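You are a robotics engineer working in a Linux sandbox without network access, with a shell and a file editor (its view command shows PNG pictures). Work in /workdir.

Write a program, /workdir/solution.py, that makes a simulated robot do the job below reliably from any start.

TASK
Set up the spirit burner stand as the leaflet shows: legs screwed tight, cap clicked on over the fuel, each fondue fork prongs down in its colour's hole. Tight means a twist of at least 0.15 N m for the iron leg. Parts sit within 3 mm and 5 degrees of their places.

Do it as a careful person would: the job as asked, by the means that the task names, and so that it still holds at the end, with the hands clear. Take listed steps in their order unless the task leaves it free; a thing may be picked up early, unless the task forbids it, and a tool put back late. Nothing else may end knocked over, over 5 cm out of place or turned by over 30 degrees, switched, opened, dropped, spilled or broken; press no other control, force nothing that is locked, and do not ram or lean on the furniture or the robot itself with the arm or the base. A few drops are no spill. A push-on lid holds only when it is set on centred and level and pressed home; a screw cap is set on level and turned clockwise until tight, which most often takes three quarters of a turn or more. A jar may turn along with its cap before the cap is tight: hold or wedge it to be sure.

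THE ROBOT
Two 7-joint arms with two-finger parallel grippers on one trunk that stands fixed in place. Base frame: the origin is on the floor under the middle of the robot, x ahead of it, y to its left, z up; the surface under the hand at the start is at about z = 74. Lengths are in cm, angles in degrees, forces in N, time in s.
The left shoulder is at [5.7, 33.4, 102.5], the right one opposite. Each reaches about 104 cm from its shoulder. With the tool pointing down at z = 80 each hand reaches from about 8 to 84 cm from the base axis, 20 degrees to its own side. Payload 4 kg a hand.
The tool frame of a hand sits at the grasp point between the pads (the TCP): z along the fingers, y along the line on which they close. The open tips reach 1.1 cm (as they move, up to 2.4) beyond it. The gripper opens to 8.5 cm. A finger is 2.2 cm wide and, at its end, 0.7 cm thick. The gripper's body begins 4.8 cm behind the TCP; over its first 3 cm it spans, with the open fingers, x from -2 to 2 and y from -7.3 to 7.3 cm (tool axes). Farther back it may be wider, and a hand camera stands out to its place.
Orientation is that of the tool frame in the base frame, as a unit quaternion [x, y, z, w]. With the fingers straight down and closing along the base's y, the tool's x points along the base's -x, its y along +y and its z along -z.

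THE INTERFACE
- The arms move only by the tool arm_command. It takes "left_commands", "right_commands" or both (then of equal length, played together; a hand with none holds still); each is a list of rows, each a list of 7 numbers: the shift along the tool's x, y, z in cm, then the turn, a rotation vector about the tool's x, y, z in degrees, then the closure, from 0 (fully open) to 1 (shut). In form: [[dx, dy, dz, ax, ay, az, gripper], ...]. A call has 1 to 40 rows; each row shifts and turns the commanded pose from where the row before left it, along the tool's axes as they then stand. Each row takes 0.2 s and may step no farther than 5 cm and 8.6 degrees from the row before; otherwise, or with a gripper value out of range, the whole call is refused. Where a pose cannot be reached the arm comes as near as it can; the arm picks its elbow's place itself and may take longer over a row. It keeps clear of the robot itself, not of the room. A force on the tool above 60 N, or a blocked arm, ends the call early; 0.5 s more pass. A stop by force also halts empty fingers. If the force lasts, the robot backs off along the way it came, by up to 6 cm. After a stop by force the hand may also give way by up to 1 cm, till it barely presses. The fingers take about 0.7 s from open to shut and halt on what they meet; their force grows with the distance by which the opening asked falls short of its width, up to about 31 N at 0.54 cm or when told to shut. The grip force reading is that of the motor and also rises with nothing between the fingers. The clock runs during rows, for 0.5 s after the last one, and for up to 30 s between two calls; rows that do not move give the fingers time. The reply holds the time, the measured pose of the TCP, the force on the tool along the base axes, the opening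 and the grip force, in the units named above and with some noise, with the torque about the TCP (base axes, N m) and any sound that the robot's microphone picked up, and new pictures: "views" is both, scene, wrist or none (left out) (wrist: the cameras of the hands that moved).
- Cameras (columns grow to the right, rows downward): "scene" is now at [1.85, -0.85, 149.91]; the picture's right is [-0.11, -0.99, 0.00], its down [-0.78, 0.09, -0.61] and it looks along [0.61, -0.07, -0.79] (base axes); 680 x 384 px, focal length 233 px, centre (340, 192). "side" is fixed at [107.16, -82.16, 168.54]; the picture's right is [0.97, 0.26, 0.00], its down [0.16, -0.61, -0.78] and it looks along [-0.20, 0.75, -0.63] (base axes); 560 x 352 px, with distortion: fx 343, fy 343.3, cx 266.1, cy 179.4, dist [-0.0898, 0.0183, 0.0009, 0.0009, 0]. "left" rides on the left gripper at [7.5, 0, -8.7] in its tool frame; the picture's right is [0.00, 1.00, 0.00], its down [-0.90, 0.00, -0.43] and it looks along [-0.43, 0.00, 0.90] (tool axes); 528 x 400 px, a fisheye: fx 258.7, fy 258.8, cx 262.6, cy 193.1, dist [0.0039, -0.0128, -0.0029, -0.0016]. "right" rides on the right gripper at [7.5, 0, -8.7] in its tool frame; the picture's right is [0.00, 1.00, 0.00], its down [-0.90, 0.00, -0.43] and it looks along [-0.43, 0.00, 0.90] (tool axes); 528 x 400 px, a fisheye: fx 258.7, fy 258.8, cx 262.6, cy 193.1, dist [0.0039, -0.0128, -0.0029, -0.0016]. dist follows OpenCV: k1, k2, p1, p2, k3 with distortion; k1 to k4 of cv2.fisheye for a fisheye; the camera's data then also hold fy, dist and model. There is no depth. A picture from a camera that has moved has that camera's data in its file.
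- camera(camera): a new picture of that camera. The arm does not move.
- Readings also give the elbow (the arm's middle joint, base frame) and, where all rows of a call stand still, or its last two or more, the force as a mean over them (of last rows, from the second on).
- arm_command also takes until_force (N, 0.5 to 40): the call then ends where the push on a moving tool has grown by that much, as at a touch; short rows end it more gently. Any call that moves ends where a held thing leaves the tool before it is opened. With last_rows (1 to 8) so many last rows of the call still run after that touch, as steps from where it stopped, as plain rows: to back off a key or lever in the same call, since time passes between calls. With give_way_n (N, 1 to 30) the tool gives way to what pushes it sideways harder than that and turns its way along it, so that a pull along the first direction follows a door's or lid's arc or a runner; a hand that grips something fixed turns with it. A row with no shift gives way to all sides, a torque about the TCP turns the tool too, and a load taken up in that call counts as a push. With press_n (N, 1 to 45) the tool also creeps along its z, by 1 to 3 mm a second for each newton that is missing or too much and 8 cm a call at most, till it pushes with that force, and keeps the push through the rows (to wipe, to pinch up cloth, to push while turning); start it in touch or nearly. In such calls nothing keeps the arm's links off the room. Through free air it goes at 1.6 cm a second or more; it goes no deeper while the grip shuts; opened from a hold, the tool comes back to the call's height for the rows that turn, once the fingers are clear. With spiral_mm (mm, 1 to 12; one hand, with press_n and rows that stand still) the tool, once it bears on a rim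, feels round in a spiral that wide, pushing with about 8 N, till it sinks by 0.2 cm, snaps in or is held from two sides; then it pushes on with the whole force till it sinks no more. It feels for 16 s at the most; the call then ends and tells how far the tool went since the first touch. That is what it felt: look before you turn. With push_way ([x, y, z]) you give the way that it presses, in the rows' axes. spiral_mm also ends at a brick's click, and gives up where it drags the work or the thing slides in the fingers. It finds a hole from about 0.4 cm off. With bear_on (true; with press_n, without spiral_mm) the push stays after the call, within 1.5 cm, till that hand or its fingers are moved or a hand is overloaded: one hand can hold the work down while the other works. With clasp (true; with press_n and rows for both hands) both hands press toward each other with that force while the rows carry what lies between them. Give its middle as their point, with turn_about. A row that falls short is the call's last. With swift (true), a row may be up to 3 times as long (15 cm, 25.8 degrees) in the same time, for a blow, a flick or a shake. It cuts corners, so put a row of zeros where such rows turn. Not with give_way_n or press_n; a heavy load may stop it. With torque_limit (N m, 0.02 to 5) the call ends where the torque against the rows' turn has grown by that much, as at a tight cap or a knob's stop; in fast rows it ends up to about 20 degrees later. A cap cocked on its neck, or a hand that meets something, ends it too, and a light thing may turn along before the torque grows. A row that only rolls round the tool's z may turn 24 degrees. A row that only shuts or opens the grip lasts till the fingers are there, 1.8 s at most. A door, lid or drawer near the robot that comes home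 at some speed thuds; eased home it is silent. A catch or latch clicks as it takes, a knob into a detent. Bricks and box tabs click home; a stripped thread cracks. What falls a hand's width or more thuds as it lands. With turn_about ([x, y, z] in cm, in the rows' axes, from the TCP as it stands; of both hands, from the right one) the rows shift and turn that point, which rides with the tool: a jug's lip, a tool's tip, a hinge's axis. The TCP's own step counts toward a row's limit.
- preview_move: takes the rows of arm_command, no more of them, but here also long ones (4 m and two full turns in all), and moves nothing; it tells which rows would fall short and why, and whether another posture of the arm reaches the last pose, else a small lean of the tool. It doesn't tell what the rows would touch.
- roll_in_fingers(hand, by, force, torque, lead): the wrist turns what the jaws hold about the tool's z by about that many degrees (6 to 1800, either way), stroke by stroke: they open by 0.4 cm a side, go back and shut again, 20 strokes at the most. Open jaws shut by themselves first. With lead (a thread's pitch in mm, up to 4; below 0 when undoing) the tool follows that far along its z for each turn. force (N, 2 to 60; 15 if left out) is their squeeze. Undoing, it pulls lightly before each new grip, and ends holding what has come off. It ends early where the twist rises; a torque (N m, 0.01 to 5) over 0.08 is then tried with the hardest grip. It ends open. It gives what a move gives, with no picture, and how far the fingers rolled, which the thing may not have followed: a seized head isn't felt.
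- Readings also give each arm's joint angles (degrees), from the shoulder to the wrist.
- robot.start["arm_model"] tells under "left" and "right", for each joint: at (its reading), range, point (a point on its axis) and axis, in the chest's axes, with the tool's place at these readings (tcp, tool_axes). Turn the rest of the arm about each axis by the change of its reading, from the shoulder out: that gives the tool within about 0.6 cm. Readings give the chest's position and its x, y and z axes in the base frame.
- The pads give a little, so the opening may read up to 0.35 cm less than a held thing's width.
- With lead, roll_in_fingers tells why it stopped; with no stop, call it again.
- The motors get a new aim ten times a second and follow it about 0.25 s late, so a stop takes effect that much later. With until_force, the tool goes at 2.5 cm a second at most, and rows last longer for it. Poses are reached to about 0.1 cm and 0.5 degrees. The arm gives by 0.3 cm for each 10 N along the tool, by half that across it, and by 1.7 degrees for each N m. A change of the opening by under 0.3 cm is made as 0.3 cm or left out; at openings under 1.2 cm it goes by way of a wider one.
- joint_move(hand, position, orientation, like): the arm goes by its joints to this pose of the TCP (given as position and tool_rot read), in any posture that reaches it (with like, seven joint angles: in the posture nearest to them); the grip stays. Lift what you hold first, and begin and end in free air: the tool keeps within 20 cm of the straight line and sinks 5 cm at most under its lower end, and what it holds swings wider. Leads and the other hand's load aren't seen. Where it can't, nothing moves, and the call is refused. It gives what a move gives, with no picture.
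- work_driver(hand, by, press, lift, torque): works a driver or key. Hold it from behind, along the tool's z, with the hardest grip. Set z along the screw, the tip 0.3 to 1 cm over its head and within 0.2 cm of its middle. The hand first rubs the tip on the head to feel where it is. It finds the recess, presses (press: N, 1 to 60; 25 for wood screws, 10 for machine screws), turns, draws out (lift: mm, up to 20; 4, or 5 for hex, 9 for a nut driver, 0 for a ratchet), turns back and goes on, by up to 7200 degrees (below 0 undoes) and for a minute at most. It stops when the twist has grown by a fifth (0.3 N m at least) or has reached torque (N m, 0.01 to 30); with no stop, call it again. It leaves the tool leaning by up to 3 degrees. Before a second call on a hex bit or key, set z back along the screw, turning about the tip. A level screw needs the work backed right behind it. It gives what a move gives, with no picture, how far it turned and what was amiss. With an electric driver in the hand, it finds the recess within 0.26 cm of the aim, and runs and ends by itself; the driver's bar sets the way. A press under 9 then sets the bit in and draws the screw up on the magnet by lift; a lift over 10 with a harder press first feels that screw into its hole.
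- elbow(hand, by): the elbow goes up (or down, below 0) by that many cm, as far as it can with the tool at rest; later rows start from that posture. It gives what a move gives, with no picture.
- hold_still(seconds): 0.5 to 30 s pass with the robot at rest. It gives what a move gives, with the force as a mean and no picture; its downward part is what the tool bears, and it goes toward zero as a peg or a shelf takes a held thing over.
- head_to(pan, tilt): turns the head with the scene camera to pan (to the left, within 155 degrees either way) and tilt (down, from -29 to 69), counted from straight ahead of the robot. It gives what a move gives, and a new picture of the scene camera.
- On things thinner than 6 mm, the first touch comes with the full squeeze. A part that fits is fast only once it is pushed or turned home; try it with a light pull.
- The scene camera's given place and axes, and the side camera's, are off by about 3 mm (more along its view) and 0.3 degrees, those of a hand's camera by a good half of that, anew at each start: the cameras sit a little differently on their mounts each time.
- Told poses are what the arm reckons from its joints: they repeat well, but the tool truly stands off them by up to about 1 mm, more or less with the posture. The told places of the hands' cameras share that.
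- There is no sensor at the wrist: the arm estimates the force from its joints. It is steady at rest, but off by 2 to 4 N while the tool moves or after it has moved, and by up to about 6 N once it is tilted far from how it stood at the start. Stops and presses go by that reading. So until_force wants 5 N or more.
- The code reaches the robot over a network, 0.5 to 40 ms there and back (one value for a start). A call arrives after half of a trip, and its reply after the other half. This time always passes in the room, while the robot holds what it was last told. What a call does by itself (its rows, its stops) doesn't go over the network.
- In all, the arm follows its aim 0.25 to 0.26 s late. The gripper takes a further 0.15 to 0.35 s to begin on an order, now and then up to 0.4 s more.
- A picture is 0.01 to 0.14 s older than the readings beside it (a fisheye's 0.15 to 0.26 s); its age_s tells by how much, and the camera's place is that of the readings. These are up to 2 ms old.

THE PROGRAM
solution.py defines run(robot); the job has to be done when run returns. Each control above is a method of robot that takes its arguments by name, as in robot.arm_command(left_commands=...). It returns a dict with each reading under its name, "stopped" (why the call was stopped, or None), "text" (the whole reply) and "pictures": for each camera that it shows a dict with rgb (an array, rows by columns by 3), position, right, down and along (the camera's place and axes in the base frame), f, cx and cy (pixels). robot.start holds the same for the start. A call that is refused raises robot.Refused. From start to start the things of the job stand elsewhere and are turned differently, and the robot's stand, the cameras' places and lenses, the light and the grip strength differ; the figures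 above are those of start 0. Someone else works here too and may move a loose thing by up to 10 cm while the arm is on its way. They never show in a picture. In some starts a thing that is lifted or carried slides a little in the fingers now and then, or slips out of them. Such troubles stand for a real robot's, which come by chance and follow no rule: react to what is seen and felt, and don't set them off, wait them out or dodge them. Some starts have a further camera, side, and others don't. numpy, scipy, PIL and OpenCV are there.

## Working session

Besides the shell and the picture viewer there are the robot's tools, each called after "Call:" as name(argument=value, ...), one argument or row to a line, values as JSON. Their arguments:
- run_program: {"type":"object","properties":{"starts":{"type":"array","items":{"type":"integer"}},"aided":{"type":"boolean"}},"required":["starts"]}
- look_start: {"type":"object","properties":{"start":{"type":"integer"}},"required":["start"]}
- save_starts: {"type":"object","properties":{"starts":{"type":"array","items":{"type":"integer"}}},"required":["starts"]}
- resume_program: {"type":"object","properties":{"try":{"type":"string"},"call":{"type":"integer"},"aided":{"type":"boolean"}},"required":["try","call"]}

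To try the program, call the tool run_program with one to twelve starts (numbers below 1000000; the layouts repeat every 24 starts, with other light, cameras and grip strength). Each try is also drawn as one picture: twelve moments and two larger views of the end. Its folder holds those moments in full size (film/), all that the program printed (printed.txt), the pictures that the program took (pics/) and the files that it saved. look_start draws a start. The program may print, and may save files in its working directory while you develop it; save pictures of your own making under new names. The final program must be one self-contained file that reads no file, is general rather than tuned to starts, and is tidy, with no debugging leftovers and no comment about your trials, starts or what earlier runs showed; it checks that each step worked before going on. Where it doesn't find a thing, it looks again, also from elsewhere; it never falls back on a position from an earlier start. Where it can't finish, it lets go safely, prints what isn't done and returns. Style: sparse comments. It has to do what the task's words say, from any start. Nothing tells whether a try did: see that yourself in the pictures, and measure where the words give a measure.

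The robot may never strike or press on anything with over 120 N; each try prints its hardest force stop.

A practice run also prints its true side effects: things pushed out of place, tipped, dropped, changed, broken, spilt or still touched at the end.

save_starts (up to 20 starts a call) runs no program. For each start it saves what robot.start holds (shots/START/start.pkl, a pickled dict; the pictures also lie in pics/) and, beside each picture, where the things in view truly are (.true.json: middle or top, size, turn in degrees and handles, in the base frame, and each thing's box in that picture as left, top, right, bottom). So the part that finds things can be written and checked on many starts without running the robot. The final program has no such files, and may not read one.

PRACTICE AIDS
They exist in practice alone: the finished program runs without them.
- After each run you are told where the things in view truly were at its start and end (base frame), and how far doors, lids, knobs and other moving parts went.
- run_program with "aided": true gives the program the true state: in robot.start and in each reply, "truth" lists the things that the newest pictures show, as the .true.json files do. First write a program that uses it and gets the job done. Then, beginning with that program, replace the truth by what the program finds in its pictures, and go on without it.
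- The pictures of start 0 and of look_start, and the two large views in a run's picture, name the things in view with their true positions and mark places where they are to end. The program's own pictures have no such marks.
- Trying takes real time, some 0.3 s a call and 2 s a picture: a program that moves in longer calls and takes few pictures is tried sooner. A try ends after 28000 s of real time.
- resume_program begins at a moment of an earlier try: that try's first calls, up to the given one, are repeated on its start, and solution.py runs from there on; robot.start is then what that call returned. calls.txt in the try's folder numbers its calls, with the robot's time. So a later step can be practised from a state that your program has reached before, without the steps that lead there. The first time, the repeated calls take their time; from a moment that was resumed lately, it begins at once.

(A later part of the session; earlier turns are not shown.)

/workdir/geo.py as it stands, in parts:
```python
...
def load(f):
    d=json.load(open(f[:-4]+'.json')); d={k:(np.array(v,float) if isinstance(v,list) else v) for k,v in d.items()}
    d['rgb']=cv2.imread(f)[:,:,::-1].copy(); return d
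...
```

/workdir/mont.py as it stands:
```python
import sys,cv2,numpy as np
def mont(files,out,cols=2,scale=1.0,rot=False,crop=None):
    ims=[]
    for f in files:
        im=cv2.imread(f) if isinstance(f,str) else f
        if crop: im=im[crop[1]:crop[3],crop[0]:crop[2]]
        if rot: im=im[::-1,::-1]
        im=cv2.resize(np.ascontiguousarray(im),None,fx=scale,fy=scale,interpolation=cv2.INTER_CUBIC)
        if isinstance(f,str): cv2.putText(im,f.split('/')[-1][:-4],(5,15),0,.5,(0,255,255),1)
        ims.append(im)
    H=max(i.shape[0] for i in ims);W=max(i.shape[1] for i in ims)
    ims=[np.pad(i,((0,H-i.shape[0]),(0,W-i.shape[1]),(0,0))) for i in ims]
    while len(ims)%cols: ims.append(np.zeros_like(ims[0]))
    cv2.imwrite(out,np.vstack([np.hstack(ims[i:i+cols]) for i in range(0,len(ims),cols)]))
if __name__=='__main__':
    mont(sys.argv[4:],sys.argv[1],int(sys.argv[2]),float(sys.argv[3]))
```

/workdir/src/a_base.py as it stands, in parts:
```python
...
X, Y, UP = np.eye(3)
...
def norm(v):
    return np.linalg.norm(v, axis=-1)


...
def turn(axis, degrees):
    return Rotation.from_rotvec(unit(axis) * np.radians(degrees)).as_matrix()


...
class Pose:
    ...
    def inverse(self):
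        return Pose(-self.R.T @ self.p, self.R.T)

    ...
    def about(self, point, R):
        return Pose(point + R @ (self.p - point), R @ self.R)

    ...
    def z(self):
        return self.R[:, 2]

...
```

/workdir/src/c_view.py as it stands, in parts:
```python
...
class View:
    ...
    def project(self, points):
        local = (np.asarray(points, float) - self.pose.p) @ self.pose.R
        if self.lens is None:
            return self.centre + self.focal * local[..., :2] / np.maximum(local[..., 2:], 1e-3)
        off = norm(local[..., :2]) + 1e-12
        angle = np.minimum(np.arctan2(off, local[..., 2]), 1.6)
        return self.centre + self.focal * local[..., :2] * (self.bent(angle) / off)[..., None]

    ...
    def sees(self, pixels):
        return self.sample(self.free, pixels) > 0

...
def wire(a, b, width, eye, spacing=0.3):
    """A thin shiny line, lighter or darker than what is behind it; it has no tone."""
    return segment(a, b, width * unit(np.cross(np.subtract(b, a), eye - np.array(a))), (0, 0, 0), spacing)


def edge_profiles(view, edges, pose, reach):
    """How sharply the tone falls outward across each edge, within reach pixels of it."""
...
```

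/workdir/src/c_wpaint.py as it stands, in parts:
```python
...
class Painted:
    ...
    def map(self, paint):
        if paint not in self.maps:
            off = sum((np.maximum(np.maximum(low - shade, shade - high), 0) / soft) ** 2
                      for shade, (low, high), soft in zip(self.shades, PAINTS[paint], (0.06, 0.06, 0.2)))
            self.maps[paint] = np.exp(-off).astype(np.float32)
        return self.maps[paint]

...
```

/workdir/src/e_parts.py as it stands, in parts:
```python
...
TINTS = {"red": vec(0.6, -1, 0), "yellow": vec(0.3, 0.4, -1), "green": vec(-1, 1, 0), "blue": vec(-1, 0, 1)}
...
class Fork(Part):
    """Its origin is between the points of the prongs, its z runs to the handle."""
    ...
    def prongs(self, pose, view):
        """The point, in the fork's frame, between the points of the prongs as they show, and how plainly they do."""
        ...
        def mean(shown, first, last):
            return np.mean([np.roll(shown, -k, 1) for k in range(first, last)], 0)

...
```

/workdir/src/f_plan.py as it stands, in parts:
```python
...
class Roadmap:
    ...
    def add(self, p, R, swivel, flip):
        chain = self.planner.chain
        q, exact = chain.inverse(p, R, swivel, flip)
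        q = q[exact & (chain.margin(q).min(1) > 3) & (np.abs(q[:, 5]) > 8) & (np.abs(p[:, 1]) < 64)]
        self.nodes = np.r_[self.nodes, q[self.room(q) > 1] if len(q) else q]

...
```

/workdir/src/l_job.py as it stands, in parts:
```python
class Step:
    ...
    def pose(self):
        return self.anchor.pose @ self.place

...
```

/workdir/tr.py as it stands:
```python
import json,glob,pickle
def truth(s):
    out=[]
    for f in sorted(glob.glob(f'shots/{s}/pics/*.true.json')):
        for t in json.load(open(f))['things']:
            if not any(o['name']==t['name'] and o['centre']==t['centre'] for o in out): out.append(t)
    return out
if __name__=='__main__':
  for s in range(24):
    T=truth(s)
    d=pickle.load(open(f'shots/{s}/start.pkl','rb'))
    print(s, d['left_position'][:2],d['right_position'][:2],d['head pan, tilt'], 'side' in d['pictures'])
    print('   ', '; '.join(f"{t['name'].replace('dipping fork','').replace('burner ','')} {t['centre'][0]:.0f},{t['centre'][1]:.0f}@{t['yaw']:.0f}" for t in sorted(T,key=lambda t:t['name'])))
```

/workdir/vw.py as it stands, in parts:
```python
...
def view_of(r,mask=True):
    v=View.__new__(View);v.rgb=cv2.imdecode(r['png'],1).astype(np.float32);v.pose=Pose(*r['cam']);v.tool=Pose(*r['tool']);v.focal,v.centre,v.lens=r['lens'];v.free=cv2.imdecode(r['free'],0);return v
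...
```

```bash
cd /workdir && grep -n "" runs/027_start17/log.txt | sed -n '/DONE red fork/,$p' | cut -c1-190 | head -100; echo; grep -n "" runs/027_start20/log.txt | sed -n '/DONE green fork/,$p' | cut -c1-190 | head -50
```

```text
266:[1394s c736] DONE red fork [14.43 -5.37  2.13] -90.0 lean 4.9
267:[1402s c741] survey unsure: [] missing: []
268:[1402s c741] grasp yellow fork left cost 6.5 tilt 15 to [52.    8.   74.55]
269:[1410s c746]   locate yellow fork True 0.79/150 at [75.44 16.73 76.1 ] by [-0.27 -0.12 -0.  ] 0.4deg
270:[1414s c749]   locate yellow fork True 0.79/147 at [75.49 16.75 76.1 ] by [ 0.04  0.01 -0.  ] 0.3deg
271:[1417s c752]   locate yellow fork True 0.75/144 at [75.45 16.75 76.1 ] by [-0.04  0.   -0.  ] 0.1deg
272:[1421s c757]   grasped 1.12
273:[1424s c760]     fit yellow fork hand 0.39/77 [-0.   -0.    0.02  0.08 -0.   -0.  ] sd [0.01 0.02 0.1  0.16 0.15 0.2 ]
274:[1424s c760]     fit yellow fork hand 0.83/77 [ 0.    0.01  0.43  0.05 -0.01 -0.01] sd [0.05 0.02 0.06 0.17 0.31 0.49]
275:[1432s c764]     fit yellow fork hand 0.73/75 [ 0.   -0.02  0.02  0.03 -0.   -0.  ] sd [0.01 0.02 0.03 0.15 0.15 0.2 ]
276:[1432s c764]     fit yellow fork hand 0.76/75 [ 0.01 -0.02  0.03  0.09 -0.03 -0.02] sd [0.06 0.02 0.06 0.2  0.43 0.49]
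277:[1439s c770]   LOWERED yellow fork -0.14 off [ 0.03 -0.06] F [1.2 0.9 0.5]
278:[1443s c774]   locate yellow fork True 0.85/151 at [51.95 25.65 74.55] by [-0.05  0.15  0.  ] 180.0deg
279:[1443s c774] grasp yellow fork left cost 3.6 tilt 45 to [66.35  1.37 76.05]
280:[1458s c781]   locate yellow fork True 1.00/153 at [51.91 25.34 74.55] by [-0.04 -0.31 -0.  ] 0.0deg
281:[1462s c784]   locate yellow fork True 0.92/129 at [51.93 25.32 74.55] by [ 0.02 -0.02 -0.  ] 0.0deg
282:[1465s c787]   locate yellow fork True 0.97/103 at [51.94 25.29 74.55] by [ 0.01 -0.03 -0.  ] 0.1deg
283:[1469s c792]   grasped 1.12
284:[1472s c795]     fit yellow fork hand 0.82/62 [-0.    0.07 -0.04  0.22  0.    0.02] sd [0.01 0.02 0.03 0.11 0.15 0.2 ]
285:[1472s c795]     fit yellow fork hand 0.82/62 [ 0.    0.07 -0.04  0.31  0.01  0.03] sd [0.06 0.02 0.04 0.13 0.5  0.5 ]
286:[1479s c800]     fit yellow fork hand 0.34/61 [ 0.   -0.05  0.03  0.02 -0.   -0.01] sd [0.01 0.03 0.02 0.19 0.15 0.2 ]
287:[1479s c800]     fit yellow fork hand 0.34/61 [ 0.   -0.07  0.03  0.06  0.   -0.02] sd [0.06 0.02 0.03 0.33 0.5  0.5 ]
288:[1479s c800]     fit yellow fork hand 0.34/61 [-0.   -0.07 -0.77  0.07  0.01 -0.02] sd [0.06 0.02 0.03 0.33 0.5  0.5 ]
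289:[1479s c800]     fit yellow fork hand 0.08/53 [ 0.   -0.07 -0.    0.11  0.01 -0.01] sd [0.06 0.04 0.8  0.47 0.5  0.5 ]
290:[1479s c800]     fit yellow fork hand 0.34/61 [ 0.   -0.07  0.83  0.04 -0.01 -0.02] sd [0.06 0.02 0.03 0.34 0.5  0.5 ]
291:[1479s c800]     fit yellow fork hand 0.34/61 [ 0.   -0.07  1.62  0.02 -0.02 -0.02] sd [0.06 0.02 0.03 0.34 0.5  0.5 ]
292:[1479s c800]     fit board aim 0.93/206 [ 0.1   0.09 -0.    0.    0.    0.05] sd [0.02 0.02 0.   0.   0.   0.12]
293:[1482s c803]     fit yellow fork hand 0.34/62 [-0.   -0.05 -0.01  0.01  0.   -0.01] sd [0.01 0.03 0.04 0.19 0.15 0.2 ]
294:[1482s c803]     fit yellow fork hand 0.34/61 [ 0.   -0.08 -0.01 -0.04  0.   -0.02] sd [0.06 0.03 0.05 0.35 0.5  0.5 ]
295:[1482s c803]     fit yellow fork hand 0.33/61 [-0.   -0.08 -0.81  0.04  0.01 -0.02] sd [0.06 0.03 0.05 0.35 0.5  0.5 ]
296:[1482s c803]     fit yellow fork hand 0.11/53 [ 0.   -0.06 -0.01  0.18  0.01 -0.01] sd [0.06 0.03 0.8  0.31 0.5  0.5 ]
297:[1482s c803]     fit yellow fork hand 0.39/61 [ 0.   -0.09  0.78 -0.13 -0.01 -0.02] sd [0.06 0.03 0.05 0.34 0.5  0.5 ]
298:[1482s c803]     fit yellow fork hand 0.17/90 [-0.   -0.13 -1.5  -0.08  0.03 -0.03] sd [0.06 0.03 0.06 0.4  0.5  0.5 ]
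299:[1482s c803]     fit board aim 0.93/409 [ 0.   -0.01 -0.    0.    0.    0.01] sd [0.01 0.01 0.   0.   0.   0.09]
300:[1495s c810]   LOWERED yellow fork -0.63 off [-0.01  0.02] F [ 3.2  3.4 -0.1]
301:[1501s c817]   locate yellow fork False 0.27/112 at [65.71  2.75 93.46] by [-0.75  1.27 -0.09] 7.9deg
302:[1517s c823]   locate yellow fork False 0.40/146 at [68.    1.39 93.47] by [ 1.68  0.01 -0.08] 16.1deg
303:[1520s c826]   locate yellow fork False 0.24/145 at [66.8  -0.44 93.44] by [ 0.5  -1.72 -0.11] 7.7deg
304:[1536s c831]   locate yellow fork False 0.44/141 at [65.16  2.57 93.46] by [-1.16  1.11 -0.09] 12.2deg
305:[1536s c831] !! 1536 s: the yellow fork is not seen in its place
306:[1556s c838] survey unsure: [('board', [64.0, -8.0]), ('yellow fork', [79.0, 14.0])] missing: []
307:[1566s c843]   heard thud hold_still
308:[1566s c844]   locate board True 0.94/247 at [64.37 -7.94 76.  ] by [0.24 0.06 0.  ] 0.3deg
309:[1579s c851]   locate yellow fork True 0.81/100 at [65.94 11.92 76.1 ] by [-12.64  -2.04   1.55] 162.5deg
310:[1579s c851] grasp yellow fork left cost 5.5 tilt 0 to [52.    8.   74.55]
311:[1598s c856]   locate yellow fork True 0.84/149 at [65.44 11.37 76.1 ] by [-0.5  -0.55  0.  ] 2.4deg
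312:[1602s c859]   locate yellow fork True 0.93/148 at [65.41 11.2  75.03] by [-0.03 -0.17 -1.07] 10.7deg
313:[1602s c859] !! 1602 s: the yellow fork has moved
314:[1621s c866] survey unsure: [] missing: []
315:[1621s c866] grasp yellow fork left cost 6.6 tilt 21 to [52.    8.   74.55]
316:[1639s c872]   locate yellow fork True 0.82/152 at [65.4  11.1  75.03] by [-0.   -0.09 -0.  ] 0.2deg
317:[1642s c875]   locate yellow fork True 0.82/147 at [65.49 11.26 75.03] by [0.09 0.16 0.  ] 0.1deg
318:[1646s c878]   locate yellow fork True 0.64/144 at [65.51 11.28 75.03] by [ 0.01  0.02 -0.  ] 0.2deg
319:[1650s c883]   grasped 1.12
320:[1652s c886]     fit yellow fork hand 0.40/67 [ 0.    0.04 -0.03  0.09 -0.02  0.01] sd [0.01 0.02 0.06 0.17 0.15 0.2 ]
321:[1652s c886]     fit yellow fork hand 0.61/79 [-0.02 -0.01 -0.07  0.73 -0.45  0.02] sd [0.05 0.02 0.1  0.14 0.34 0.5 ]
322:[1652s c886]     fit yellow fork hand 0.62/79 [-0.01 -0.01 -0.86  0.75 -0.46  0.02] sd [0.05 0.02 0.1  0.14 0.33 0.5 ]
323:[1652s c886]     fit yellow fork hand 0.74/82 [ 0.02  0.   -1.26  0.73 -0.04 -0.02] sd [0.05 0.01 0.1  0.13 0.29 0.5 ]
324:[1661s c891]     fit yellow fork hand 0.52/83 [-0.   -0.02  0.04 -0.09  0.01 -0.  ] sd [0.01 0.02 0.04 0.12 0.15 0.2 ]
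325:[1661s c891]     fit yellow fork hand 0.53/79 [ 0.   -0.01  0.06 -0.18  0.01 -0.01] sd [0.06 0.02 0.1  0.16 0.5  0.5 ]
326:[1661s c891]     fit yellow fork hand 0.53/79 [ 0.01 -0.01 -0.72 -0.18  0.01 -0.01] sd [0.06 0.02 0.1  0.16 0.5  0.5 ]
327:[1661s c891]     fit yellow fork hand 0.53/79 [ 0.01 -0.02 -1.51 -0.18  0.01 -0.01] sd [0.06 0.02 0.1  0.16 0.5  0.5 ]
328:[1661s c891]     fit yellow fork hand 0.49/78 [ 0.   -0.01  0.41 -0.17  0.    0.  ] sd [0.06 0.02 0.1  0.18 0.5  0.5 ]
329:[1661s c891]     fit yellow fork hand 0.49/78 [-0.   -0.01  1.19 -0.16  0.02 -0.  ] sd [0.06 0.03 0.1  0.18 0.49 0.5 ]
330:[1668s c897]   LOWERED yellow fork 0.27 off [-0.03  0.04] F [ 0.  -1.   0.2]
331:[1672s c901]   locate yellow fork True 0.74/150 at [51.95 25.22 74.55] by [-0.05 -0.28  0.  ] 179.8deg
332:[1672s c901] grasp yellow fork left cost 3.5 tilt 45 to [66.52  1.53 76.05]
333:[1686s c907]   locate yellow fork True 0.90/153 at [51.92 25.21 74.55] by [-0.02 -0.01 -0.  ] 0.0deg
334:[1689s c910]   locate yellow fork True 0.88/129 at [51.97 25.15 74.55] by [ 0.04 -0.06 -0.  ] 0.1deg
335:[1692s c913]   locate yellow fork True 0.88/103 at [51.95 25.16 74.55] by [-0.02  0.01 -0.  ] 0.1deg
336:[1696s c918]   grasped 1.12
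337:[1699s c921]     fit yellow fork hand 0.87/61 [0.   0.07 0.02 0.22 0.   0.02] sd [0.01 0.02 0.02 0.11 0.15 0.2 ]
338:[1708s c927]     fit yellow fork hand 0.33/61 [ 0.   -0.05  0.03  0.02 -0.   -0.01] sd [0.01 0.03 0.02 0.19 0.15 0.2 ]
339:[1708s c927]     fit yellow fork hand 0.34/61 [ 0.   -0.06  0.03  0.02  0.   -0.01] sd [0.06 0.02 0.03 0.34 0.5  0.5 ]
340:[1708s c927]     fit yellow fork hand 0.34/61 [-0.   -0.06 -0.77  0.03  0.01 -0.01] sd [0.06 0.03 0.03 0.34 0.5  0.5 ]
341:[1708s c927]     fit yellow fork hand 0.09/55 [ 0.   -0.06 -0.01  0.1   0.   -0.01] sd [0.06 0.04 0.8  0.47 0.5  0.5 ]
342:[1708s c927]     fit yellow fork hand 0.34/61 [ 0.   -0.07  0.82 -0.   -0.01 -0.01] sd [0.06 0.02 0.03 0.34 0.5  0.5 ]
343:[1708s c927]     fit yellow fork hand 0.12/73 [ 0.   -0.06  0.02  0.03  0.   -0.01] sd [0.06 0.02 0.45 0.29 0.5  0.5 ]
344:[1708s c927]     fit board aim 0.92/214 [-0.11 -0.08 -0.    0.    0.   -0.14] sd [0.02 0.02 0.   0.   0.   0.12]
345:[1711s c930]     fit yellow fork hand 0.33/61 [ 0.   -0.06 -0.    0.02  0.   -0.01] sd [0.01 0.02 0.03 0.19 0.15 0.2 ]
346:[1711s c930]     fit yellow fork hand 0.33/61 [ 0.   -0.07 -0.    0.05  0.   -0.01] sd [0.06 0.02 0.04 0.33 0.5  0.5 ]
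347:[1711s c930]     fit yellow fork hand 0.33/61 [-0.   -0.07 -0.8   0.07  0.01 -0.01] sd [0.06 0.02 0.04 0.33 0.5  0.5 ]
348:[1711s c930]     fit yellow fork hand 0.09/55 [ 0.   -0.07 -0.    0.11  0.01 -0.01] sd [0.06 0.04 0.8  0.45 0.5  0.5 ]
349:[1711s c930]     fit yellow fork hand 0.33/61 [ 0.   -0.07  0.79  0.04 -0.01 -0.01] sd [0.06 0.02 0.04 0.33 0.5  0.5 ]
350:[1711s c930]     fit yellow fork hand 0.15/89 [-0.01 -0.06 -1.48 -0.01  0.03 -0.02] sd [0.06 0.03 0.06 0.49 0.5  0.5 ]
351:[1711s c930]     fit board aim 0.92/413 [ 0.01  0.01 -0.    0.    0.   -0.05] sd [0.01 0.01 0.   0.   0.   0.09]
352:[1724s c937]   LOWERED yellow fork -0.81 off [-0.04 -0.11] F [ 2.2  2.8 -0.8]
353:[1730s c944]   locate yellow fork False 0.25/146 at [66.3   3.17 93.46] by [-0.15  1.67 -0.09] 8.7deg
354:[1746s c951]   locate yellow fork False 0.41/146 at [68.11  1.49 93.45] by [ 1.81  0.07 -0.1 ] 14.5deg
355:[1761s c955]   locate yellow fork False 0.19/144 at [65.03  2.41 93.47] by [-1.32  0.91 -0.08] 6.3deg
356:[1790s c963]   locate yellow fork False 0.31/145 at [66.74  1.22 93.57] by [ 0.27 -0.16  0.02] 1.1deg
357:[1790s c963] !! 1790 s: the yellow fork is not seen in its place
358:[1808s c970] survey unsure: [('board', [64.0, -8.0]), ('yellow fork', [79.0, 14.0]), ('blue fork', [76.0, 25.0])] missing: []
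359:[1816s c973]   heard thud joint_move
360:[1817s c975]   locate board True 0.93/253 at [64.38 -7.93 76.  ] by [0.04 0.16 0.  ] 0.0deg
361:[1830s c982]   locate yellow fork True 0.94/132 at [66.89 12.74 74.56] by [-11.7   -1.21   0.01] 17.6deg
362:[1835s c985]   locate blue fork True 0.83/147 at [82.04 24.07 76.1 ] by [ 5.98 -1.02  0.  ] 13.2deg
363:[1835s c985] !! 1835 s: no way is found to bring the yellow fork to its place
364:[1850s c991] survey unsure: [] missing: []
365:[1850s c991] !! 1850 s: no way is found to bring the yellow fork to its place

273:[1425s c735] DONE green fork [14.39  1.94  2.05] 0.0 lean 4.1
274:[1435s c741] survey unsure: [] missing: []
275:[1435s c741] grasp blue fork right cost 6.3 tilt 0 to [ 43.   -17.    74.55]
276:[1454s c746]   locate blue fork True 0.83/153 at [ 48.67 -41.83  76.1 ] by [-0.1  -0.06 -0.  ] 0.0deg
277:[1458s c749]   locate blue fork True 0.85/149 at [ 48.59 -41.85  76.1 ] by [-0.08 -0.02 -0.  ] 0.1deg
278:[1461s c752]   locate blue fork True 0.71/144 at [ 48.7  -41.85  76.1 ] by [ 0.12  0.   -0.  ] 0.5deg
279:[1465s c757]   grasped 1.09
280:[1468s c760]     fit blue fork hand 0.63/91 [ 0.   -0.02 -0.04 -0.   -0.   -0.  ] sd [0.01 0.01 0.02 0.18 0.15 0.2 ]
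281:[1468s c760]     fit blue fork hand 0.79/92 [ 0.07 -0.03 -0.03  0.21  0.61 -0.  ] sd [0.05 0.01 0.03 0.16 0.35 0.49]
282:[1474s c764]     fit blue fork hand 0.43/95 [ 0.   -0.02 -0.06 -0.   -0.   -0.01] sd [0.01 0.01 0.03 0.11 0.15 0.2 ]
283:[1474s c764]     fit blue fork hand 0.56/91 [ 0.07 -0.02 -0.07 -0.09  0.69 -0.02] sd [0.05 0.01 0.04 0.13 0.39 0.49]
284:[1474s c764]     fit blue fork hand 0.56/91 [ 0.07 -0.02 -0.86 -0.1   0.75 -0.03] sd [0.05 0.01 0.04 0.14 0.36 0.49]
285:[1474s c764]     fit blue fork hand 0.57/91 [ 0.02  0.03 -1.46 -0.46  0.09 -0.03] sd [0.06 0.01 0.04 0.15 0.49 0.5 ]
286:[1474s c764]     fit blue fork hand 0.56/91 [ 0.06 -0.02  0.72 -0.08  0.59 -0.02] sd [0.05 0.02 0.04 0.13 0.41 0.49]
287:[1474s c764]     fit blue fork hand 0.42/90 [ 0.05 -0.02  1.51 -0.07  0.44 -0.02] sd [0.05 0.02 0.05 0.14 0.44 0.5 ]
288:[1481s c770]   LOWERED blue fork 0.14 off [ 0.07 -0.02] F [-3.1 -0.6  2.8]
289:[1485s c774]   locate blue fork True 0.78/151 at [ 43.09 -34.76  74.55] by [ 0.09 -0.26 -0.  ] 0.5deg
290:[1485s c774] grasp blue fork right cost 6.0 tilt 0 to [ 43.   -17.    74.55]
291:[1518s c778]   locate blue fork True 0.84/152 at [ 43.08 -34.64  74.55] by [-0.01  0.11 -0.  ] 0.0deg
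292:[1522s c781]   locate blue fork True 0.76/141 at [ 43.09 -34.49  74.55] by [ 0.01  0.16 -0.  ] 179.5deg
293:[1522s c781] !! 1522 s: the blue fork has moved
294:[1531s c787] survey unsure: [] missing: []
295:[1531s c787] grasp blue fork left cost 4.1 tilt 40 to [65.51 -9.9  76.05]
296:[1542s c794]   locate blue fork True 0.84/153 at [ 42.95 -34.68  74.55] by [-0.14 -0.2  -0.  ] 0.4deg
297:[1546s c797]   locate blue fork True 0.74/129 at [ 42.96 -34.57  74.55] by [ 0.01  0.11 -0.  ] 0.0deg
298:[1549s c800]   locate blue fork True 0.74/103 at [ 42.95 -34.58  74.55] by [-0.01 -0.01 -0.  ] 0.0deg
299:[1552s c803]   grasped 1.13
300:[1554s c806]     fit blue fork hand 0.02/63 [-0.   -0.01  0.   -0.01  0.   -0.  ] sd [0.01 0.04 0.1  0.2  0.15 0.2 ]
301:[1554s c806]     fit blue fork hand 0.26/61 [-0.    0.13  0.35 -0.35 -0.01  0.02] sd [0.06 0.04 0.03 0.44 0.5  0.5 ]
302:[1554s c806]     fit blue fork hand 0.31/61 [-0.    0.13 -0.45 -0.37 -0.01  0.02] sd [0.06 0.04 0.03 0.43 0.5  0.5 ]
303:[1554s c806]     fit blue fork hand 0.31/61 [-0.    0.13 -1.25 -0.3  -0.    0.02] sd [0.06 0.04 0.03 0.43 0.5  0.5 ]
304:[1554s c806]     fit blue fork hand 0.10/73 [-0.    0.11 -0.13 -0.53 -0.01  0.01] sd [0.06 0.04 0.79 0.39 0.5  0.5 ]
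305:[1554s c806]     fit blue fork hand 0.25/88 [-0.   -0.1  -1.   -0.18  0.01 -0.03] sd [0.06 0.04 0.05 0.31 0.5  0.5 ]
306:[1570s c812]     fit blue fork hand 0.03/62 [-0.   -0.01 -0.   -0.    0.   -0.  ] sd [0.01 0.04 0.1  0.2  0.15 0.2 ]
307:[1570s c812]     fit blue fork hand 0.24/66 [ 0.    0.15  0.33 -0.04 -0.    0.03] sd [0.06 0.03 0.03 0.34 0.5  0.5 ]
308:[1570s c812]     fit blue fork hand 0.24/66 [-0.    0.15 -0.47 -0.09  0.    0.03] sd [0.06 0.03 0.03 0.34 0.5  0.5 ]
309:[1570s c812]     fit blue fork hand 0.25/68 [-0.    0.16 -1.27 -0.13  0.01  0.03] sd [0.06 0.03 0.03 0.33 0.5  0.5 ]
310:[1570s c812]     fit blue fork hand 0.27/77 [-0.    0.15 -0.23 -0.09 -0.    0.03] sd [0.06 0.03 0.04 0.33 0.5  0.5 ]
311:[1570s c812]     fit blue fork hand 0.29/77 [ 0.    0.15  0.57 -0.05 -0.01  0.03] sd [0.06 0.03 0.04 0.33 0.5  0.5 ]
312:[1570s c812]     fit board aim 0.97/118 [-0.05  0.06 -0.    0.   -0.   -0.16] sd [0.03 0.04 0.   0.   0.   0.23]
313:[1573s c815]     fit blue fork hand 0.05/63 [-0.  0. -0.  0. -0.  0.] sd [0.01 0.04 0.1  0.2  0.15 0.2 ]
314:[1573s c815]     fit blue fork hand 0.23/64 [ 0.    0.15  0.33 -0.11 -0.    0.03] sd [0.06 0.04 0.03 0.43 0.5  0.5 ]
315:[1573s c815]     fit blue fork hand 0.24/66 [ 0.    0.16 -0.47 -0.14  0.01  0.03] sd [0.06 0.04 0.03 0.41 0.5  0.5 ]
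316:[1573s c815]     fit blue fork hand 0.25/68 [ 0.    0.16 -1.27 -0.18  0.01  0.03] sd [0.06 0.04 0.03 0.41 0.5  0.5 ]
317:[1573s c815]     fit blue fork hand 0.22/74 [ 0.    0.16  0.   -0.1   0.01  0.03] sd [0.06 0.04 0.03 0.37 0.5  0.5 ]
318:[1573s c815]     fit blue fork hand 0.23/74 [ 0.    0.15  0.8  -0.04 -0.01  0.03] sd [0.06 0.04 0.04 0.36 0.5  0.5 ]
319:[1573s c815]     fit board aim 0.99/240 [ 0.    0.01 -0.    0.   -0.   -0.01] sd [0.02 0.03 0.   0.   0.   0.15]
320:[1586s c822]   LOWERED blue fork -0.68 off [0.06 0.11] F [-1.4  1.3 -0.5]
321:[1590s c826]   heard thud, thud arm_command
322:[1592s c829]   locate blue fork False 0.11/146 at [ 65.87 -10.65  93.54] by [ 0.41 -0.81 -0.01] 3.1deg
```

```bash
cd /workdir && python vw.py 027_start17 774:yellowf 781:yellowf 901:yellowf 907:yellowf && cp v/a.png v/b.png && python vw.py 027_start20 774:bluef 778:bluef 781:bluef 794:bluef && python -c "
import cv2,numpy as np
cv2.imwrite('v/a.png',np.vstack([cv2.imread('v/b.png'),cv2.imread('v/a.png')]))"; cat src/c_view.py
```

```text
MOUNT = Pose([7.505, 0, -8.74], np.array([[0, 1, 0], [-0.9028, 0, -0.43], [-0.43, 0, 0.9028]]).T)
MOUNT.R = Rotation.from_matrix(MOUNT.R).as_matrix()


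def finger_tip(opening):
    """How far the finger tips reach beyond the TCP."""
    return np.interp(opening, [0, 1.7, 3.4, 5.1, 6.8, 8.5], [2.42, 2.42, 2.3, 2.06, 1.67, 1.1])


def box_edges(low, high, count=7):
    grid = np.array(list(itertools.product(np.linspace(0, 1, count), repeat=3)))
    grid = grid[((grid == 0) | (grid == 1)).sum(1) >= 2]
    return np.array(low) + grid * (np.array(high) - np.array(low))


class View:
    """One picture with its camera's geometry; a hand's view knows the tool's pose too."""

    def __init__(self, picture, mount=MOUNT, opening=None):
        self.rgb = np.asarray(picture["rgb"], np.float32)[..., :3]
        axes = np.array([picture["right"], picture["down"], picture["along"]], float).T
        self.pose = Pose(picture["position"], Rotation.from_matrix(axes).as_matrix())
        self.focal = vec(picture["f"], picture.get("fy", picture["f"]))
        self.centre = vec(picture["cx"], picture["cy"])
        self.lens = picture["dist"] if picture.get("model") == "fisheye" else None
        self.free = np.zeros(self.rgb.shape[:2], np.uint8)
        self.free[2:-2, 2:-2] = 1
        self.tool = None
        if self.lens is not None:
            rows, columns = np.indices(self.free.shape)
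            self.free[np.hypot(columns - self.centre[0], rows - self.centre[1]) > 262] = 0
            self.tool = self.pose @ MOUNT.inverse()
            self.pose = self.tool @ mount
            if opening is not None:
                self.hide_gripper(opening)

    def bent(self, angle):
        return angle * np.polyval([*self.lens[::-1], 1], angle * angle)

    def project(self, points):
        local = (np.asarray(points, float) - self.pose.p) @ self.pose.R
        if self.lens is None:
            return self.centre + self.focal * local[..., :2] / np.maximum(local[..., 2:], 1e-3)
        off = norm(local[..., :2]) + 1e-12
        angle = np.minimum(np.arctan2(off, local[..., 2]), 1.6)
        return self.centre + self.focal * local[..., :2] * (self.bent(angle) / off)[..., None]

    def rays(self, pixels):
        off = (np.asarray(pixels, float) - self.centre) / self.focal
        if self.lens is None:
            return unit(np.concatenate([off, np.ones_like(off[..., :1])], -1)) @ self.pose.R.T
        angle = radius = norm(off)[..., None] + 1e-9
        for _ in range(8):
            angle = angle * radius / self.bent(angle)
        return np.concatenate([off / radius * np.sin(angle), np.cos(angle)], -1) @ self.pose.R.T

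    def on_level(self, pixels, z):
        rays = self.rays(pixels)
        return self.pose.p + rays * (z - self.pose.p[2]) / np.minimum(rays[..., 2:], -1e-3)

    def sample(self, image, pixels):
        grid = np.clip(pixels, -9, 9999).astype(np.float32)
        shape, count = grid.shape[:-1], grid.size // 2
        grid = np.resize(grid, (count // 256 + 1, 256, 2))
        values = cv2.remap(image, grid, None, cv2.INTER_LINEAR).reshape(-1, *image.shape[2:])
        return values[:count].reshape(shape + image.shape[2:])

    def sees(self, pixels):
        return self.sample(self.free, pixels) > 0

    def hide(self, points, border=3):
        hull = cv2.convexHull(np.round(self.project(points)).astype(np.int32).clip(-3000, 3000))
        cv2.fillConvexPoly(self.free, hull, 0)
        cv2.polylines(self.free, [hull], True, 0, 2 * border + 1)

    def hide_gripper(self, opening):
        half, tip = opening / 2, finger_tip(opening)
        root = box_edges([-1.95, 0.6, -8], [1.95, 2.0, -7.5])
        knuckle = box_edges([-1.95, half + 0.3, tip - 5.2], [1.95, half + 1.4, tip - 4.1])
        link = box_edges([-1.4, half + 1, tip - 5.6], [1.4, half + 3.2, tip - 4.2])
        parts = (box_edges([-1.1, half, tip - 3.8], [1.1, half + 0.8, tip]),
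                 box_edges([-0.7, half + 0.5, tip - 4.5], [0.8, half + 1.5, tip - 0.9]),
                 np.r_[root, knuckle], np.r_[root + [0, 4.5, 0], link], np.r_[root, link],
                 box_edges([-1.7, 0, -8], [1.7, 2.6, -4.8]))
        for part, side in itertools.product(parts, (1, -1)):
            self.hide(self.tool @ (part * [1, side, 1]))


BRIGHT = vec(1, 1, 1) / 3
DARK = -BRIGHT


def edge(points, tangent, outward, tone):
    """Edge samples, one row each; a tone, or any of up to three, weighs the colours so that the inside is higher."""
    return np.hstack(np.broadcast_arrays(np.asarray(points, float), tangent, outward, *np.resize(tone, (3, 3))))


def moved(edges, pose):
    return np.c_[pose @ edges[:, :3], edges[:, 3:6] @ pose.R.T, edges[:, 6:9] @ pose.R.T, edges[:, 9:]]


def segment(a, b, outward, tone, spacing=0.4):
    a, b = np.array(a, float), np.array(b, float)
    parts = np.linspace(0, 1, max(2, int(norm(b - a) / spacing) + 1))[:, None]
    return edge(a + parts * (b - a), unit(b - a), outward, tone)


def circle(radius, z, tone, centre=(0, 0), count=72, inward=False):
    out = heading(np.arange(count) * 360 / count)
    return edge(vec(*centre, z) + radius * out, np.cross(UP, out), -out if inward else out, tone)


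def facing(edges, eye):
    """The cosine between each edge's outward way and the way to the eye."""
    return (unit(eye - edges[:, :3]) * edges[:, 6:9]).sum(1)


def wall(top, depth, eye):
    """The outline of a wall below its top edge: its foot where it faces the eye."""
    edges = top.copy()
    edges[facing(top, eye) > 0, 2] -= depth
    return edges


def wire(a, b, width, eye, spacing=0.3):
    """A thin shiny line, lighter or darker than what is behind it; it has no tone."""
    return segment(a, b, width * unit(np.cross(np.subtract(b, a), eye - np.array(a))), (0, 0, 0), spacing)


def edge_profiles(view, edges, pose, reach):
    """How sharply the tone falls outward across each edge, within reach pixels of it."""
    points = pose @ edges[:, :3]
    pixels = view.project(points)
    along = unit(view.project(points + 0.01 * edges[:, 3:6] @ pose.R.T) - pixels)
    normal = along[:, ::-1] * [1, -1]
    out = 100 * (normal * (view.project(points + 0.01 * edges[:, 6:9] @ pose.R.T) - pixels)).sum(1)
    normal *= np.where(out < 0, -1, 1)[:, None]
    steps = np.arange(-reach - 3, reach + 3.1, 0.5)
    track = pixels[:, None] + steps[:, None] * normal[:, None]

    def across(track, along):
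        return sum(view.sample(view.rgb, track + k * along[:, None]) for k in (-1, 0, 1)) / 3

    colours = across(track, along)
    tones = colours @ edges[:, 9:18].reshape(-1, 3, 3).transpose(0, 2, 1)
    fall = -5 * ndimage.gaussian_filter1d(tones, 1.6, axis=1, order=1, mode="nearest").min(2)
    thin = np.flatnonzero(~edges[:, 9:12].any(1))
    if len(thin):
        aside = (np.maximum(np.abs(out[thin]), 1.6)[:, None] * normal[thin])[:, None]
        left, right = (across(track[thin] + k * aside, along[thin]) for k in (1, -1))
        odd = np.minimum(norm(colours[thin] - left), norm(colours[thin] - right)) - norm(left - right) / 2
        width = np.clip(np.median(np.abs(out[thin])) * 0.6, 1, 5)
        fall[thin] = ndimage.gaussian_filter1d(np.maximum(odd, 0), width, axis=1, mode="nearest")
    level = ndimage.uniform_filter1d(colours.mean(2), 11, axis=1)
    fall = fall / (level + 25) * view.sees(track)
    return pixels, normal, steps[6:-6], fall[:, 6:-6], view.sees(pixels)


def nudged(pose, x, frame):
    """The pose shifted (cm) and turned (degrees) along the axes of a frame and about its origin."""
    return pose.about(frame.p, Rotation.from_rotvec(frame.R @ x[3:6], degrees=True).as_matrix()) + frame.R @ x[:3]


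class Fit:
    """Moves a model until its edges lie on those in the views; slack is the spread allowed in the frame."""

    def __init__(self, views, outline, pose, slack, reaches, frame, in_sight=None):
        spread = np.maximum(np.r_[slack, 0.2], 1e-5)
        x = np.zeros(7)
        self.pose, self.shift, self.spread = pose, x[:6], spread[:6]
        for reach in reaches:
            rows = [self.measure(view, outline, pose, x, frame, reach, in_sight) for view in views]
            J, miss, weight, self.edges = (np.concatenate(part) for part in zip(*rows))
            self.count = len(miss)
            if self.count < 12:
                self.score = 0.0
                return
            step = np.zeros(7)
            for scale in np.geomspace(max(reach / 2, 0.6), max(reach / 6, 0.45), 7):
                w = weight / (1 + ((miss - J @ step) / scale) ** 2) ** 2
                H = J.T @ (J * w[:, None]) + np.diag(spread ** -2.0)
                step = np.linalg.solve(H, J.T @ (w * miss) - x / spread ** 2)
            x = x + step
            self.found = (np.abs(miss - J @ step) < 1.0) & (weight > 0.15)
            self.pose, self.score = nudged(pose, x, frame), self.found.mean()
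            self.shift, self.spread = x[:6], np.sqrt(np.diag(np.linalg.inv(H)))[:6]

    @staticmethod
    def measure(view, outline, start, x, frame, reach, in_sight):
        pose = nudged(start, x, frame)
        edges = outline(pose.inverse() @ view.pose.p)
        pixels, normal, steps, fall, seen = edge_profiles(view, edges, pose, reach)
        if in_sight is not None:
            seen &= in_sight(pose @ edges[:, :3], view.pose.p)
        peaks = np.where((fall[:, 1:-1] >= fall[:, :-2]) & (fall[:, 1:-1] > fall[:, 2:]), fall[:, 1:-1], 0)
        best = 1 + np.argmax(peaks / (1 + (steps[1:-1] / reach) ** 2), 1)
        row = np.arange(len(edges))
        a, b, c = fall[row, best - 1], fall[row, best], fall[row, best + 1]
        miss = steps[best] + np.clip(0.25 * (a - c) / np.minimum(a - 2 * b + c, -1e-9), -0.3, 0.3) - x[6]
        strength = np.maximum(peaks[row, best - 1], 0)
        J = [((view.project(nudged(start, x + 0.01 * d, frame) @ edges[:, :3]) - pixels) * normal).sum(1) * 100
             for d in np.eye(7)[:6]]
        weight = strength ** 2 / (strength ** 2 + 0.1 ** 2)
        return np.c_[np.array(J).T, np.ones(len(edges))][seen], miss[seen], weight[seen], edges[seen]
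```

View /workdir/v/a.png

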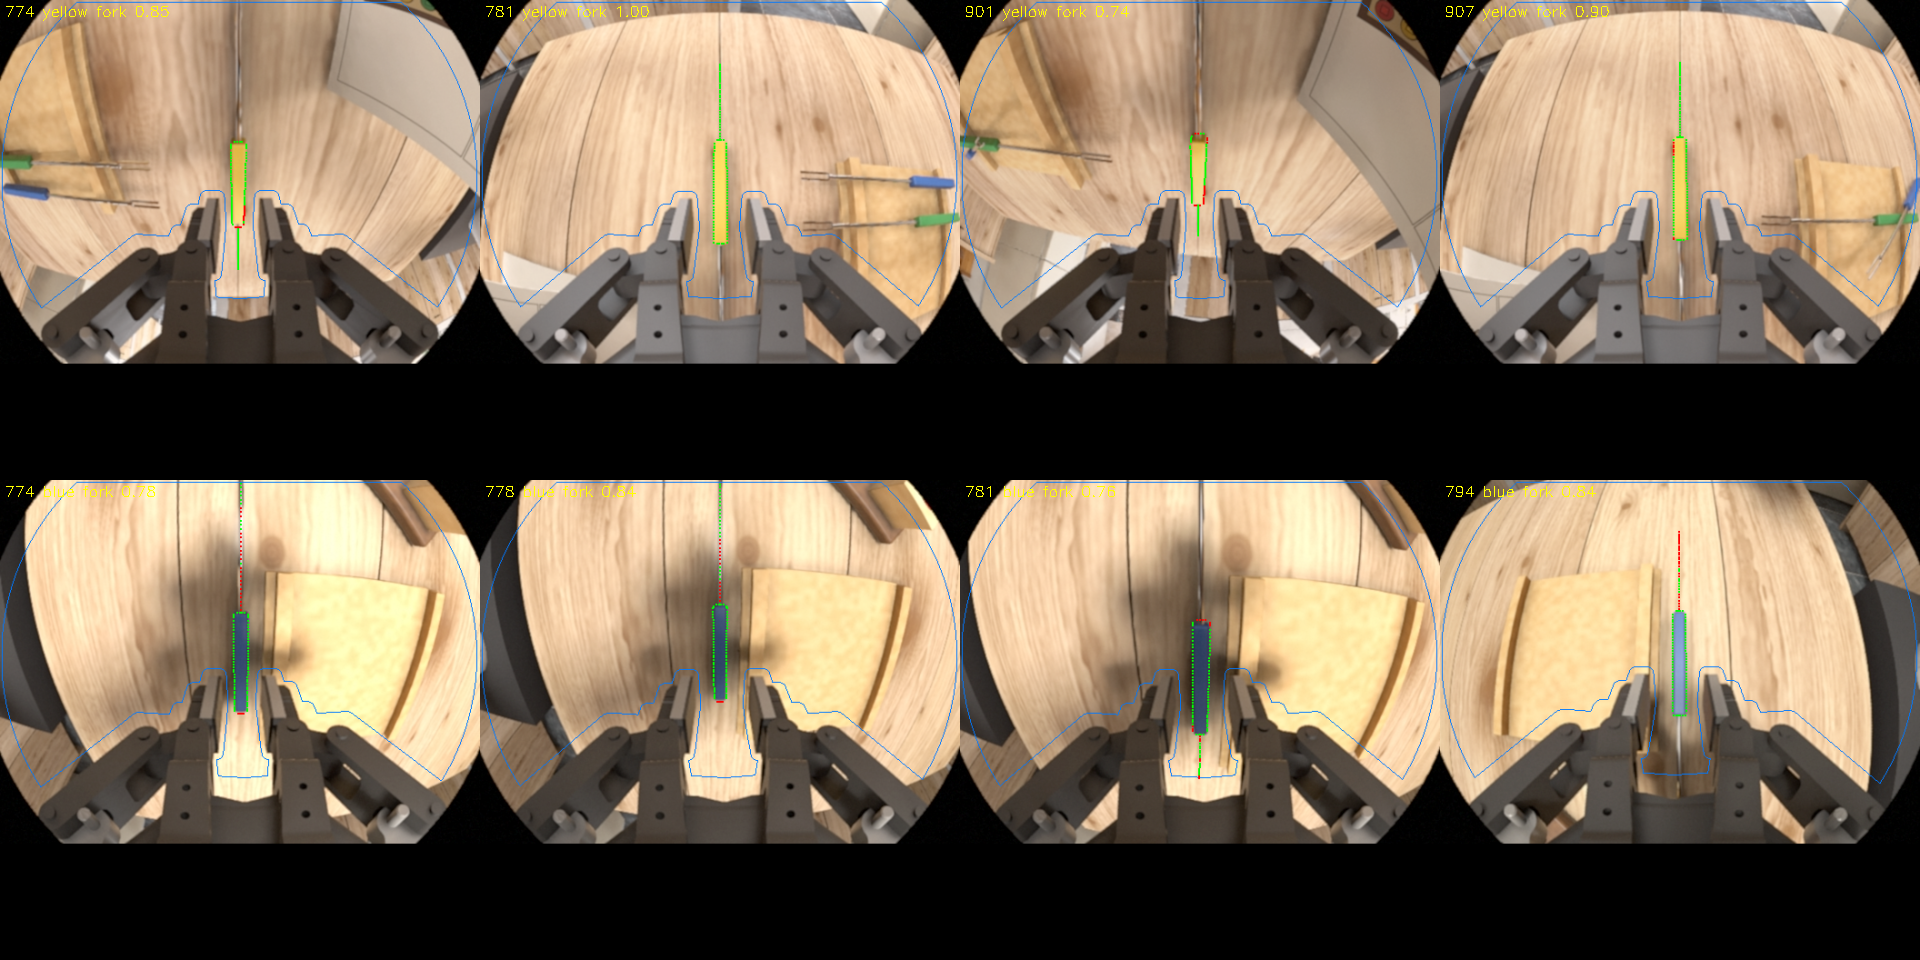

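```bash
cd /workdir && cat > t36.py <<'E'
# collects views of lying forks with the true direction -> /tmp/dir.pkl
from vw import *
out=[]
for d in sorted(glob.glob('runs/02[0-7]_*')):
    if not os.path.exists(d+'/views.pkl'): continue
    f=open(d+'/views.pkl','rb');img=None;seen=set()
    while True:
        try: r=pickle.load(f)
        except EOFError: break
        if r['png'] is not None: img=r['png']
        if 'fork' not in r['name'] or not r['truth']: continue
        t=[t for t in r['truth'] if t['name'].startswith(r['name'].split()[0]) and 'dipping' in t['name']]
        if not t: continue
        p=Pose(*r['pose']);piv=p@(17.5*UP);c=np.array(t[0]['centre'])
        if (r['n'],r['name'],r['kind']) in seen: continue
        seen.add((r['n'],r['name'],r['kind']))
        along=(piv-c)@p.z
        if abs(abs(along)-6.5)>1.5 or norm(piv-c-along*p.z)>1.2: continue
        if r['kind']=='locate' and abs(p.z[2])>.5: continue
        r.update(png=img,run=d[5:],right=along>0);r.pop('truth');r.pop('edges');r.pop('found');out.append(r)
pickle.dump(out,open('/tmp/dir.pkl','wb'))
from collections import Counter
print(Counter((r['kind'],bool(r['right'])) for r in out),os.path.getsize('/tmp/dir.pkl')/1e6)
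print([(r['run'],r['n'],r['kind']) for r in out if not r['right']])
E
python t36.py
```

```text
Counter({('locate', True): 994, ('fit', True): 652, ('locate', False): 12, ('fit', False): 9}) 589.982559
[('027_start17', 774, 'locate'), ('027_start17', 781, 'locate'), ('027_start17', 784, 'locate'), ('027_start17', 787, 'locate'), ('027_start17', 795, 'fit'), ('027_start17', 800, 'fit'), ('027_start17', 803, 'fit'), ('027_start17', 901, 'locate'), ('027_start17', 907, 'locate'), ('027_start17', 910, 'locate'), ('027_start17', 913, 'locate'), ('027_start17', 921, 'fit'), ('027_start17', 927, 'fit'), ('027_start17', 930, 'fit'), ('027_start20', 781, 'locate'), ('027_start20', 794, 'locate'), ('027_start20', 797, 'locate'), ('027_start20', 800, 'locate'), ('027_start20', 806, 'fit'), ('027_start20', 812, 'fit'), ('027_start20', 815, 'fit')]
```

```bash
cd /workdir && cat > t37.py <<'E'
from vw import *
R=pickle.load(open('/tmp/dir.pkl','rb'))
F={c:Fork(c) for c in TINTS}
def feats(i):
    r=R[i];v=view_of(r);f=F[r['name'].split()[0]];p=Pose(*r['pose'])
    ax=np.cross(p.z,p.R[:,1]) if r['kind']=='fit' else UP
    rev=lambda p:p.about(p@f.pivot,turn(ax,180))
    if not r['right']: p=rev(p)
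    out=[]
    for q in (p,rev(p)):
        trials=[q.about(q@f.pivot,turn(ax,off)) for off in range(-6,7)]
        def prof(t,a,b):
            e=edge_profiles(v,wire(a*UP,b*UP,0.42,t.inverse()@v.pose.p),t,2);return e[3],e[4]
        sc=[np.median(prof(t,3,12)[0],0).max() for t in trials];t=trials[int(np.argmax(sc))]
        seen=prof(t,3,12)[1].mean()
        pl=f.prongs(t,v)[1];vis=v.sees(v.project(t@[[0,0,-.3],[0,0,2.3]])).all()
        out.append((max(sc),seen,pl,vis,f.prongs(q,v)[1]))
    return out
from multiprocessing import Pool
X_=np.array(Pool(2).map(feats,range(len(R)),20),float)
pickle.dump((X_,[(r['run'],r['n'],r['kind'],r['name'],r['right']) for r in R]),open('/tmp/dirf.pkl','wb'))
E
time python t37.py && cat > t38.py <<'E'
from lib import *
X_,M=pickle.load(open('/tmp/dirf.pkl','rb'))
loc=np.array([m[2]=='locate' for m in M])
A=X_[loc];bad=A[:,0,0]<A[:,1,0];print('locate',len(A),'wrong',bad.sum())
print('true contrast pct',np.percentile(A[A[:,0,1]>.8,0,0],[0,1,5,25,50,75]),'false',np.percentile(A[A[:,1,1]>.8,1,0],[50,75,95,99,100]))
print('true plain pct',np.percentile(A[A[:,0,3]>0,0,2],[0,1,5,25,50,75]),(A[:,0,3]>0).mean(),'false',np.percentile(A[A[:,1,3]>0,1,2],[50,75,95,99,100]))
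for a,m in zip(A[bad],[m for m,l in zip(M,loc) if l and 1][0:0] or np.array(M,object)[loc][bad]): print(m[:2],a[0].round(2),a[1].round(2))
B=X_[~loc];MB=np.array(M,object)[~loc]
vis=B[:,0,3]>0
print('held',len(B),vis.sum(),'plain',np.percentile(B[vis,0,4],[0,1,2,5,25,50,75]),'contrast',np.percentile(B[vis,0,0],[0,1,2,5,25,50,75]))
for b,m in zip(B,MB):
    if not m[4]: print(m[:2],b[1].round(2))
E
python t38.py
```

```text
locate 1006 wrong 38
true contrast pct [0.002 0.032 0.1   0.184 0.292 0.447] false [0.003 0.005 0.106 0.43  0.598]
true plain pct [-0.057  0.046  0.226  0.491  1.088  1.515] 0.6719681908548708 false [0.062 0.096 0.233 0.686 0.797]
['020_start2' 750] [0.   0.26 0.   0.   0.  ] [0.   0.58 0.   0.   0.  ]
['024_start12' 47] [0.   0.87 0.03 1.   0.  ] [0.  1.  0.1 1.  0.1]
['024_start12' 879] [0.   0.23 0.   0.   0.  ] [0.   0.61 0.   0.   0.  ]
['024_start12' 958] [0.   0.23 0.   0.   0.  ] [0.   0.61 0.   0.   0.  ]
['024_start5' 922] [0.12 1.   0.49 1.   0.63] [0.24 0.52 0.   0.   0.99]
['025_start1' 598] [0.13 0.87 0.   0.   0.  ] [0.35 1.   0.76 1.   0.76]
['025_start9' 57] [0.   0.87 0.1  1.   0.  ] [0.   1.   0.13 1.   0.15]
['025_start9' 60] [0.   0.68 0.06 1.   0.  ] [0.01 1.   0.15 1.   0.08]
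['026_start1' 582] [0.11 0.9  0.05 0.   0.05] [0.32 1.   0.52 1.   0.52]
['026_start19' 588] [0.23 1.   0.8  0.   0.8 ] [0.37 0.61 0.96 0.   0.96]
['026_start9' 56] [ 0.    0.55 -0.    0.    0.  ] [0.   1.   0.15 1.   0.11]
['026_start9' 59] [0.01 0.87 0.04 1.   0.  ] [0.01 1.   0.09 1.   0.11]
['027_start12' 48] [0.   0.84 0.09 1.   0.  ] [0.   1.   0.07 1.   0.05]
['027_start12' 888] [0.   0.19 0.   0.   0.  ] [0.   0.61 0.   0.   0.  ]
['027_start12' 970] [0.   0.23 0.   0.   0.  ] [0.   0.58 0.   0.   0.  ]
['027_start17' 697] [0.1  0.94 0.4  0.   0.  ] [0.24 1.   0.01 1.   0.01]
['027_start17' 774] [ 0.15  0.97 -0.01  0.    0.93] [0.32 1.   0.47 1.   0.07]
['027_start17' 781] [0.   0.39 0.   0.   0.95] [0.26 1.   0.17 1.   0.17]
['027_start17' 784] [0.   0.03 0.   0.   0.  ] [0.3  1.   0.8  1.   0.01]
['027_start17' 787] [0. 0. 0. 0. 0.] [0.43 1.   0.16 1.   0.16]
['027_start17' 901] [0.15 0.9  1.24 0.   1.24] [ 0.32  1.    0.58  1.   -0.  ]
['027_start17' 907] [0.   0.42 0.   0.   0.  ] [0.15 1.   0.01 1.   0.01]
['027_start17' 910] [0. 0. 0. 0. 0.] [0.31 1.   0.42 1.   0.13]
['027_start17' 913] [0. 0. 0. 0. 0.] [0.6  1.   0.24 1.   0.24]
['027_start2' 784] [0.   0.26 0.   0.   0.  ] [0.   0.58 0.   0.   0.  ]
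['027_start20' 781] [0.03 0.84 0.   0.   0.  ] [0.06 0.65 0.   0.   0.  ]
['027_start20' 794] [0.   0.45 0.   0.   0.  ] [0.05 1.   0.1  1.   0.19]
['027_start20' 797] [0.   0.03 0.   0.   0.  ] [0.05 1.   0.05 1.   0.23]
['027_start20' 800] [0. 0. 0. 0. 0.] [0.07 1.   0.04 1.   0.24]
['027_start5' 1054] [0.1  1.   1.14 1.   1.14] [0.31 0.52 1.13 0.   1.  ]
['027_start7' 59] [0.   0.65 0.08 1.   0.  ] [0.   1.   0.07 1.   0.07]
['027_start7' 811] [0.11 0.87 1.28 0.   1.28] [0.45 1.   0.71 1.   0.56]
['027_start7' 894] [0.21 0.87 1.57 0.   1.57] [0.38 1.   0.61 1.   0.46]
['027_start7' 976] [0.23 0.87 1.27 0.   1.26] [0.43 1.   0.21 1.   0.21]
['027_start7' 1035] [0.   0.26 0.   0.   0.  ] [0.   0.58 0.   0.   0.  ]
['027_start7' 1055] [0.25 0.97 0.   0.   0.  ] [0.51 0.77 0.   0.   0.  ]
['027_start9' 56] [0.   0.87 0.08 1.   0.  ] [0.01 1.   0.12 1.   0.09]
['027_start9' 59] [0.   0.71 0.05 1.   0.  ] [0.01 1.   0.13 1.   0.11]
held 661 483 plain [0.113 0.705 0.816 0.959 1.349 1.528 1.627] contrast [0.036 0.077 0.085 0.117 0.286 0.456 0.606]
['027_start17' 795] [0.39 1.   0.04 1.   0.04]
['027_start17' 800] [0.01 1.   0.4  1.   0.1 ]
['027_start17' 803] [ 0.01  1.    0.16  1.   -0.01]
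['027_start17' 921] [0.38 1.   0.01 1.   0.01]
['027_start17' 927] [0.   1.   0.3  1.   0.19]
['027_start17' 930] [0.   1.   0.13 1.   0.11]
['027_start20' 806] [ 0.07  1.   -0.05  1.   -0.05]
['027_start20' 812] [0.01 1.   0.29 1.   0.2 ]
['027_start20' 815] [0.01 1.   0.3  1.   0.16]
real	0m40.431s
user	1m18.231s
sys	0m0.532s
```

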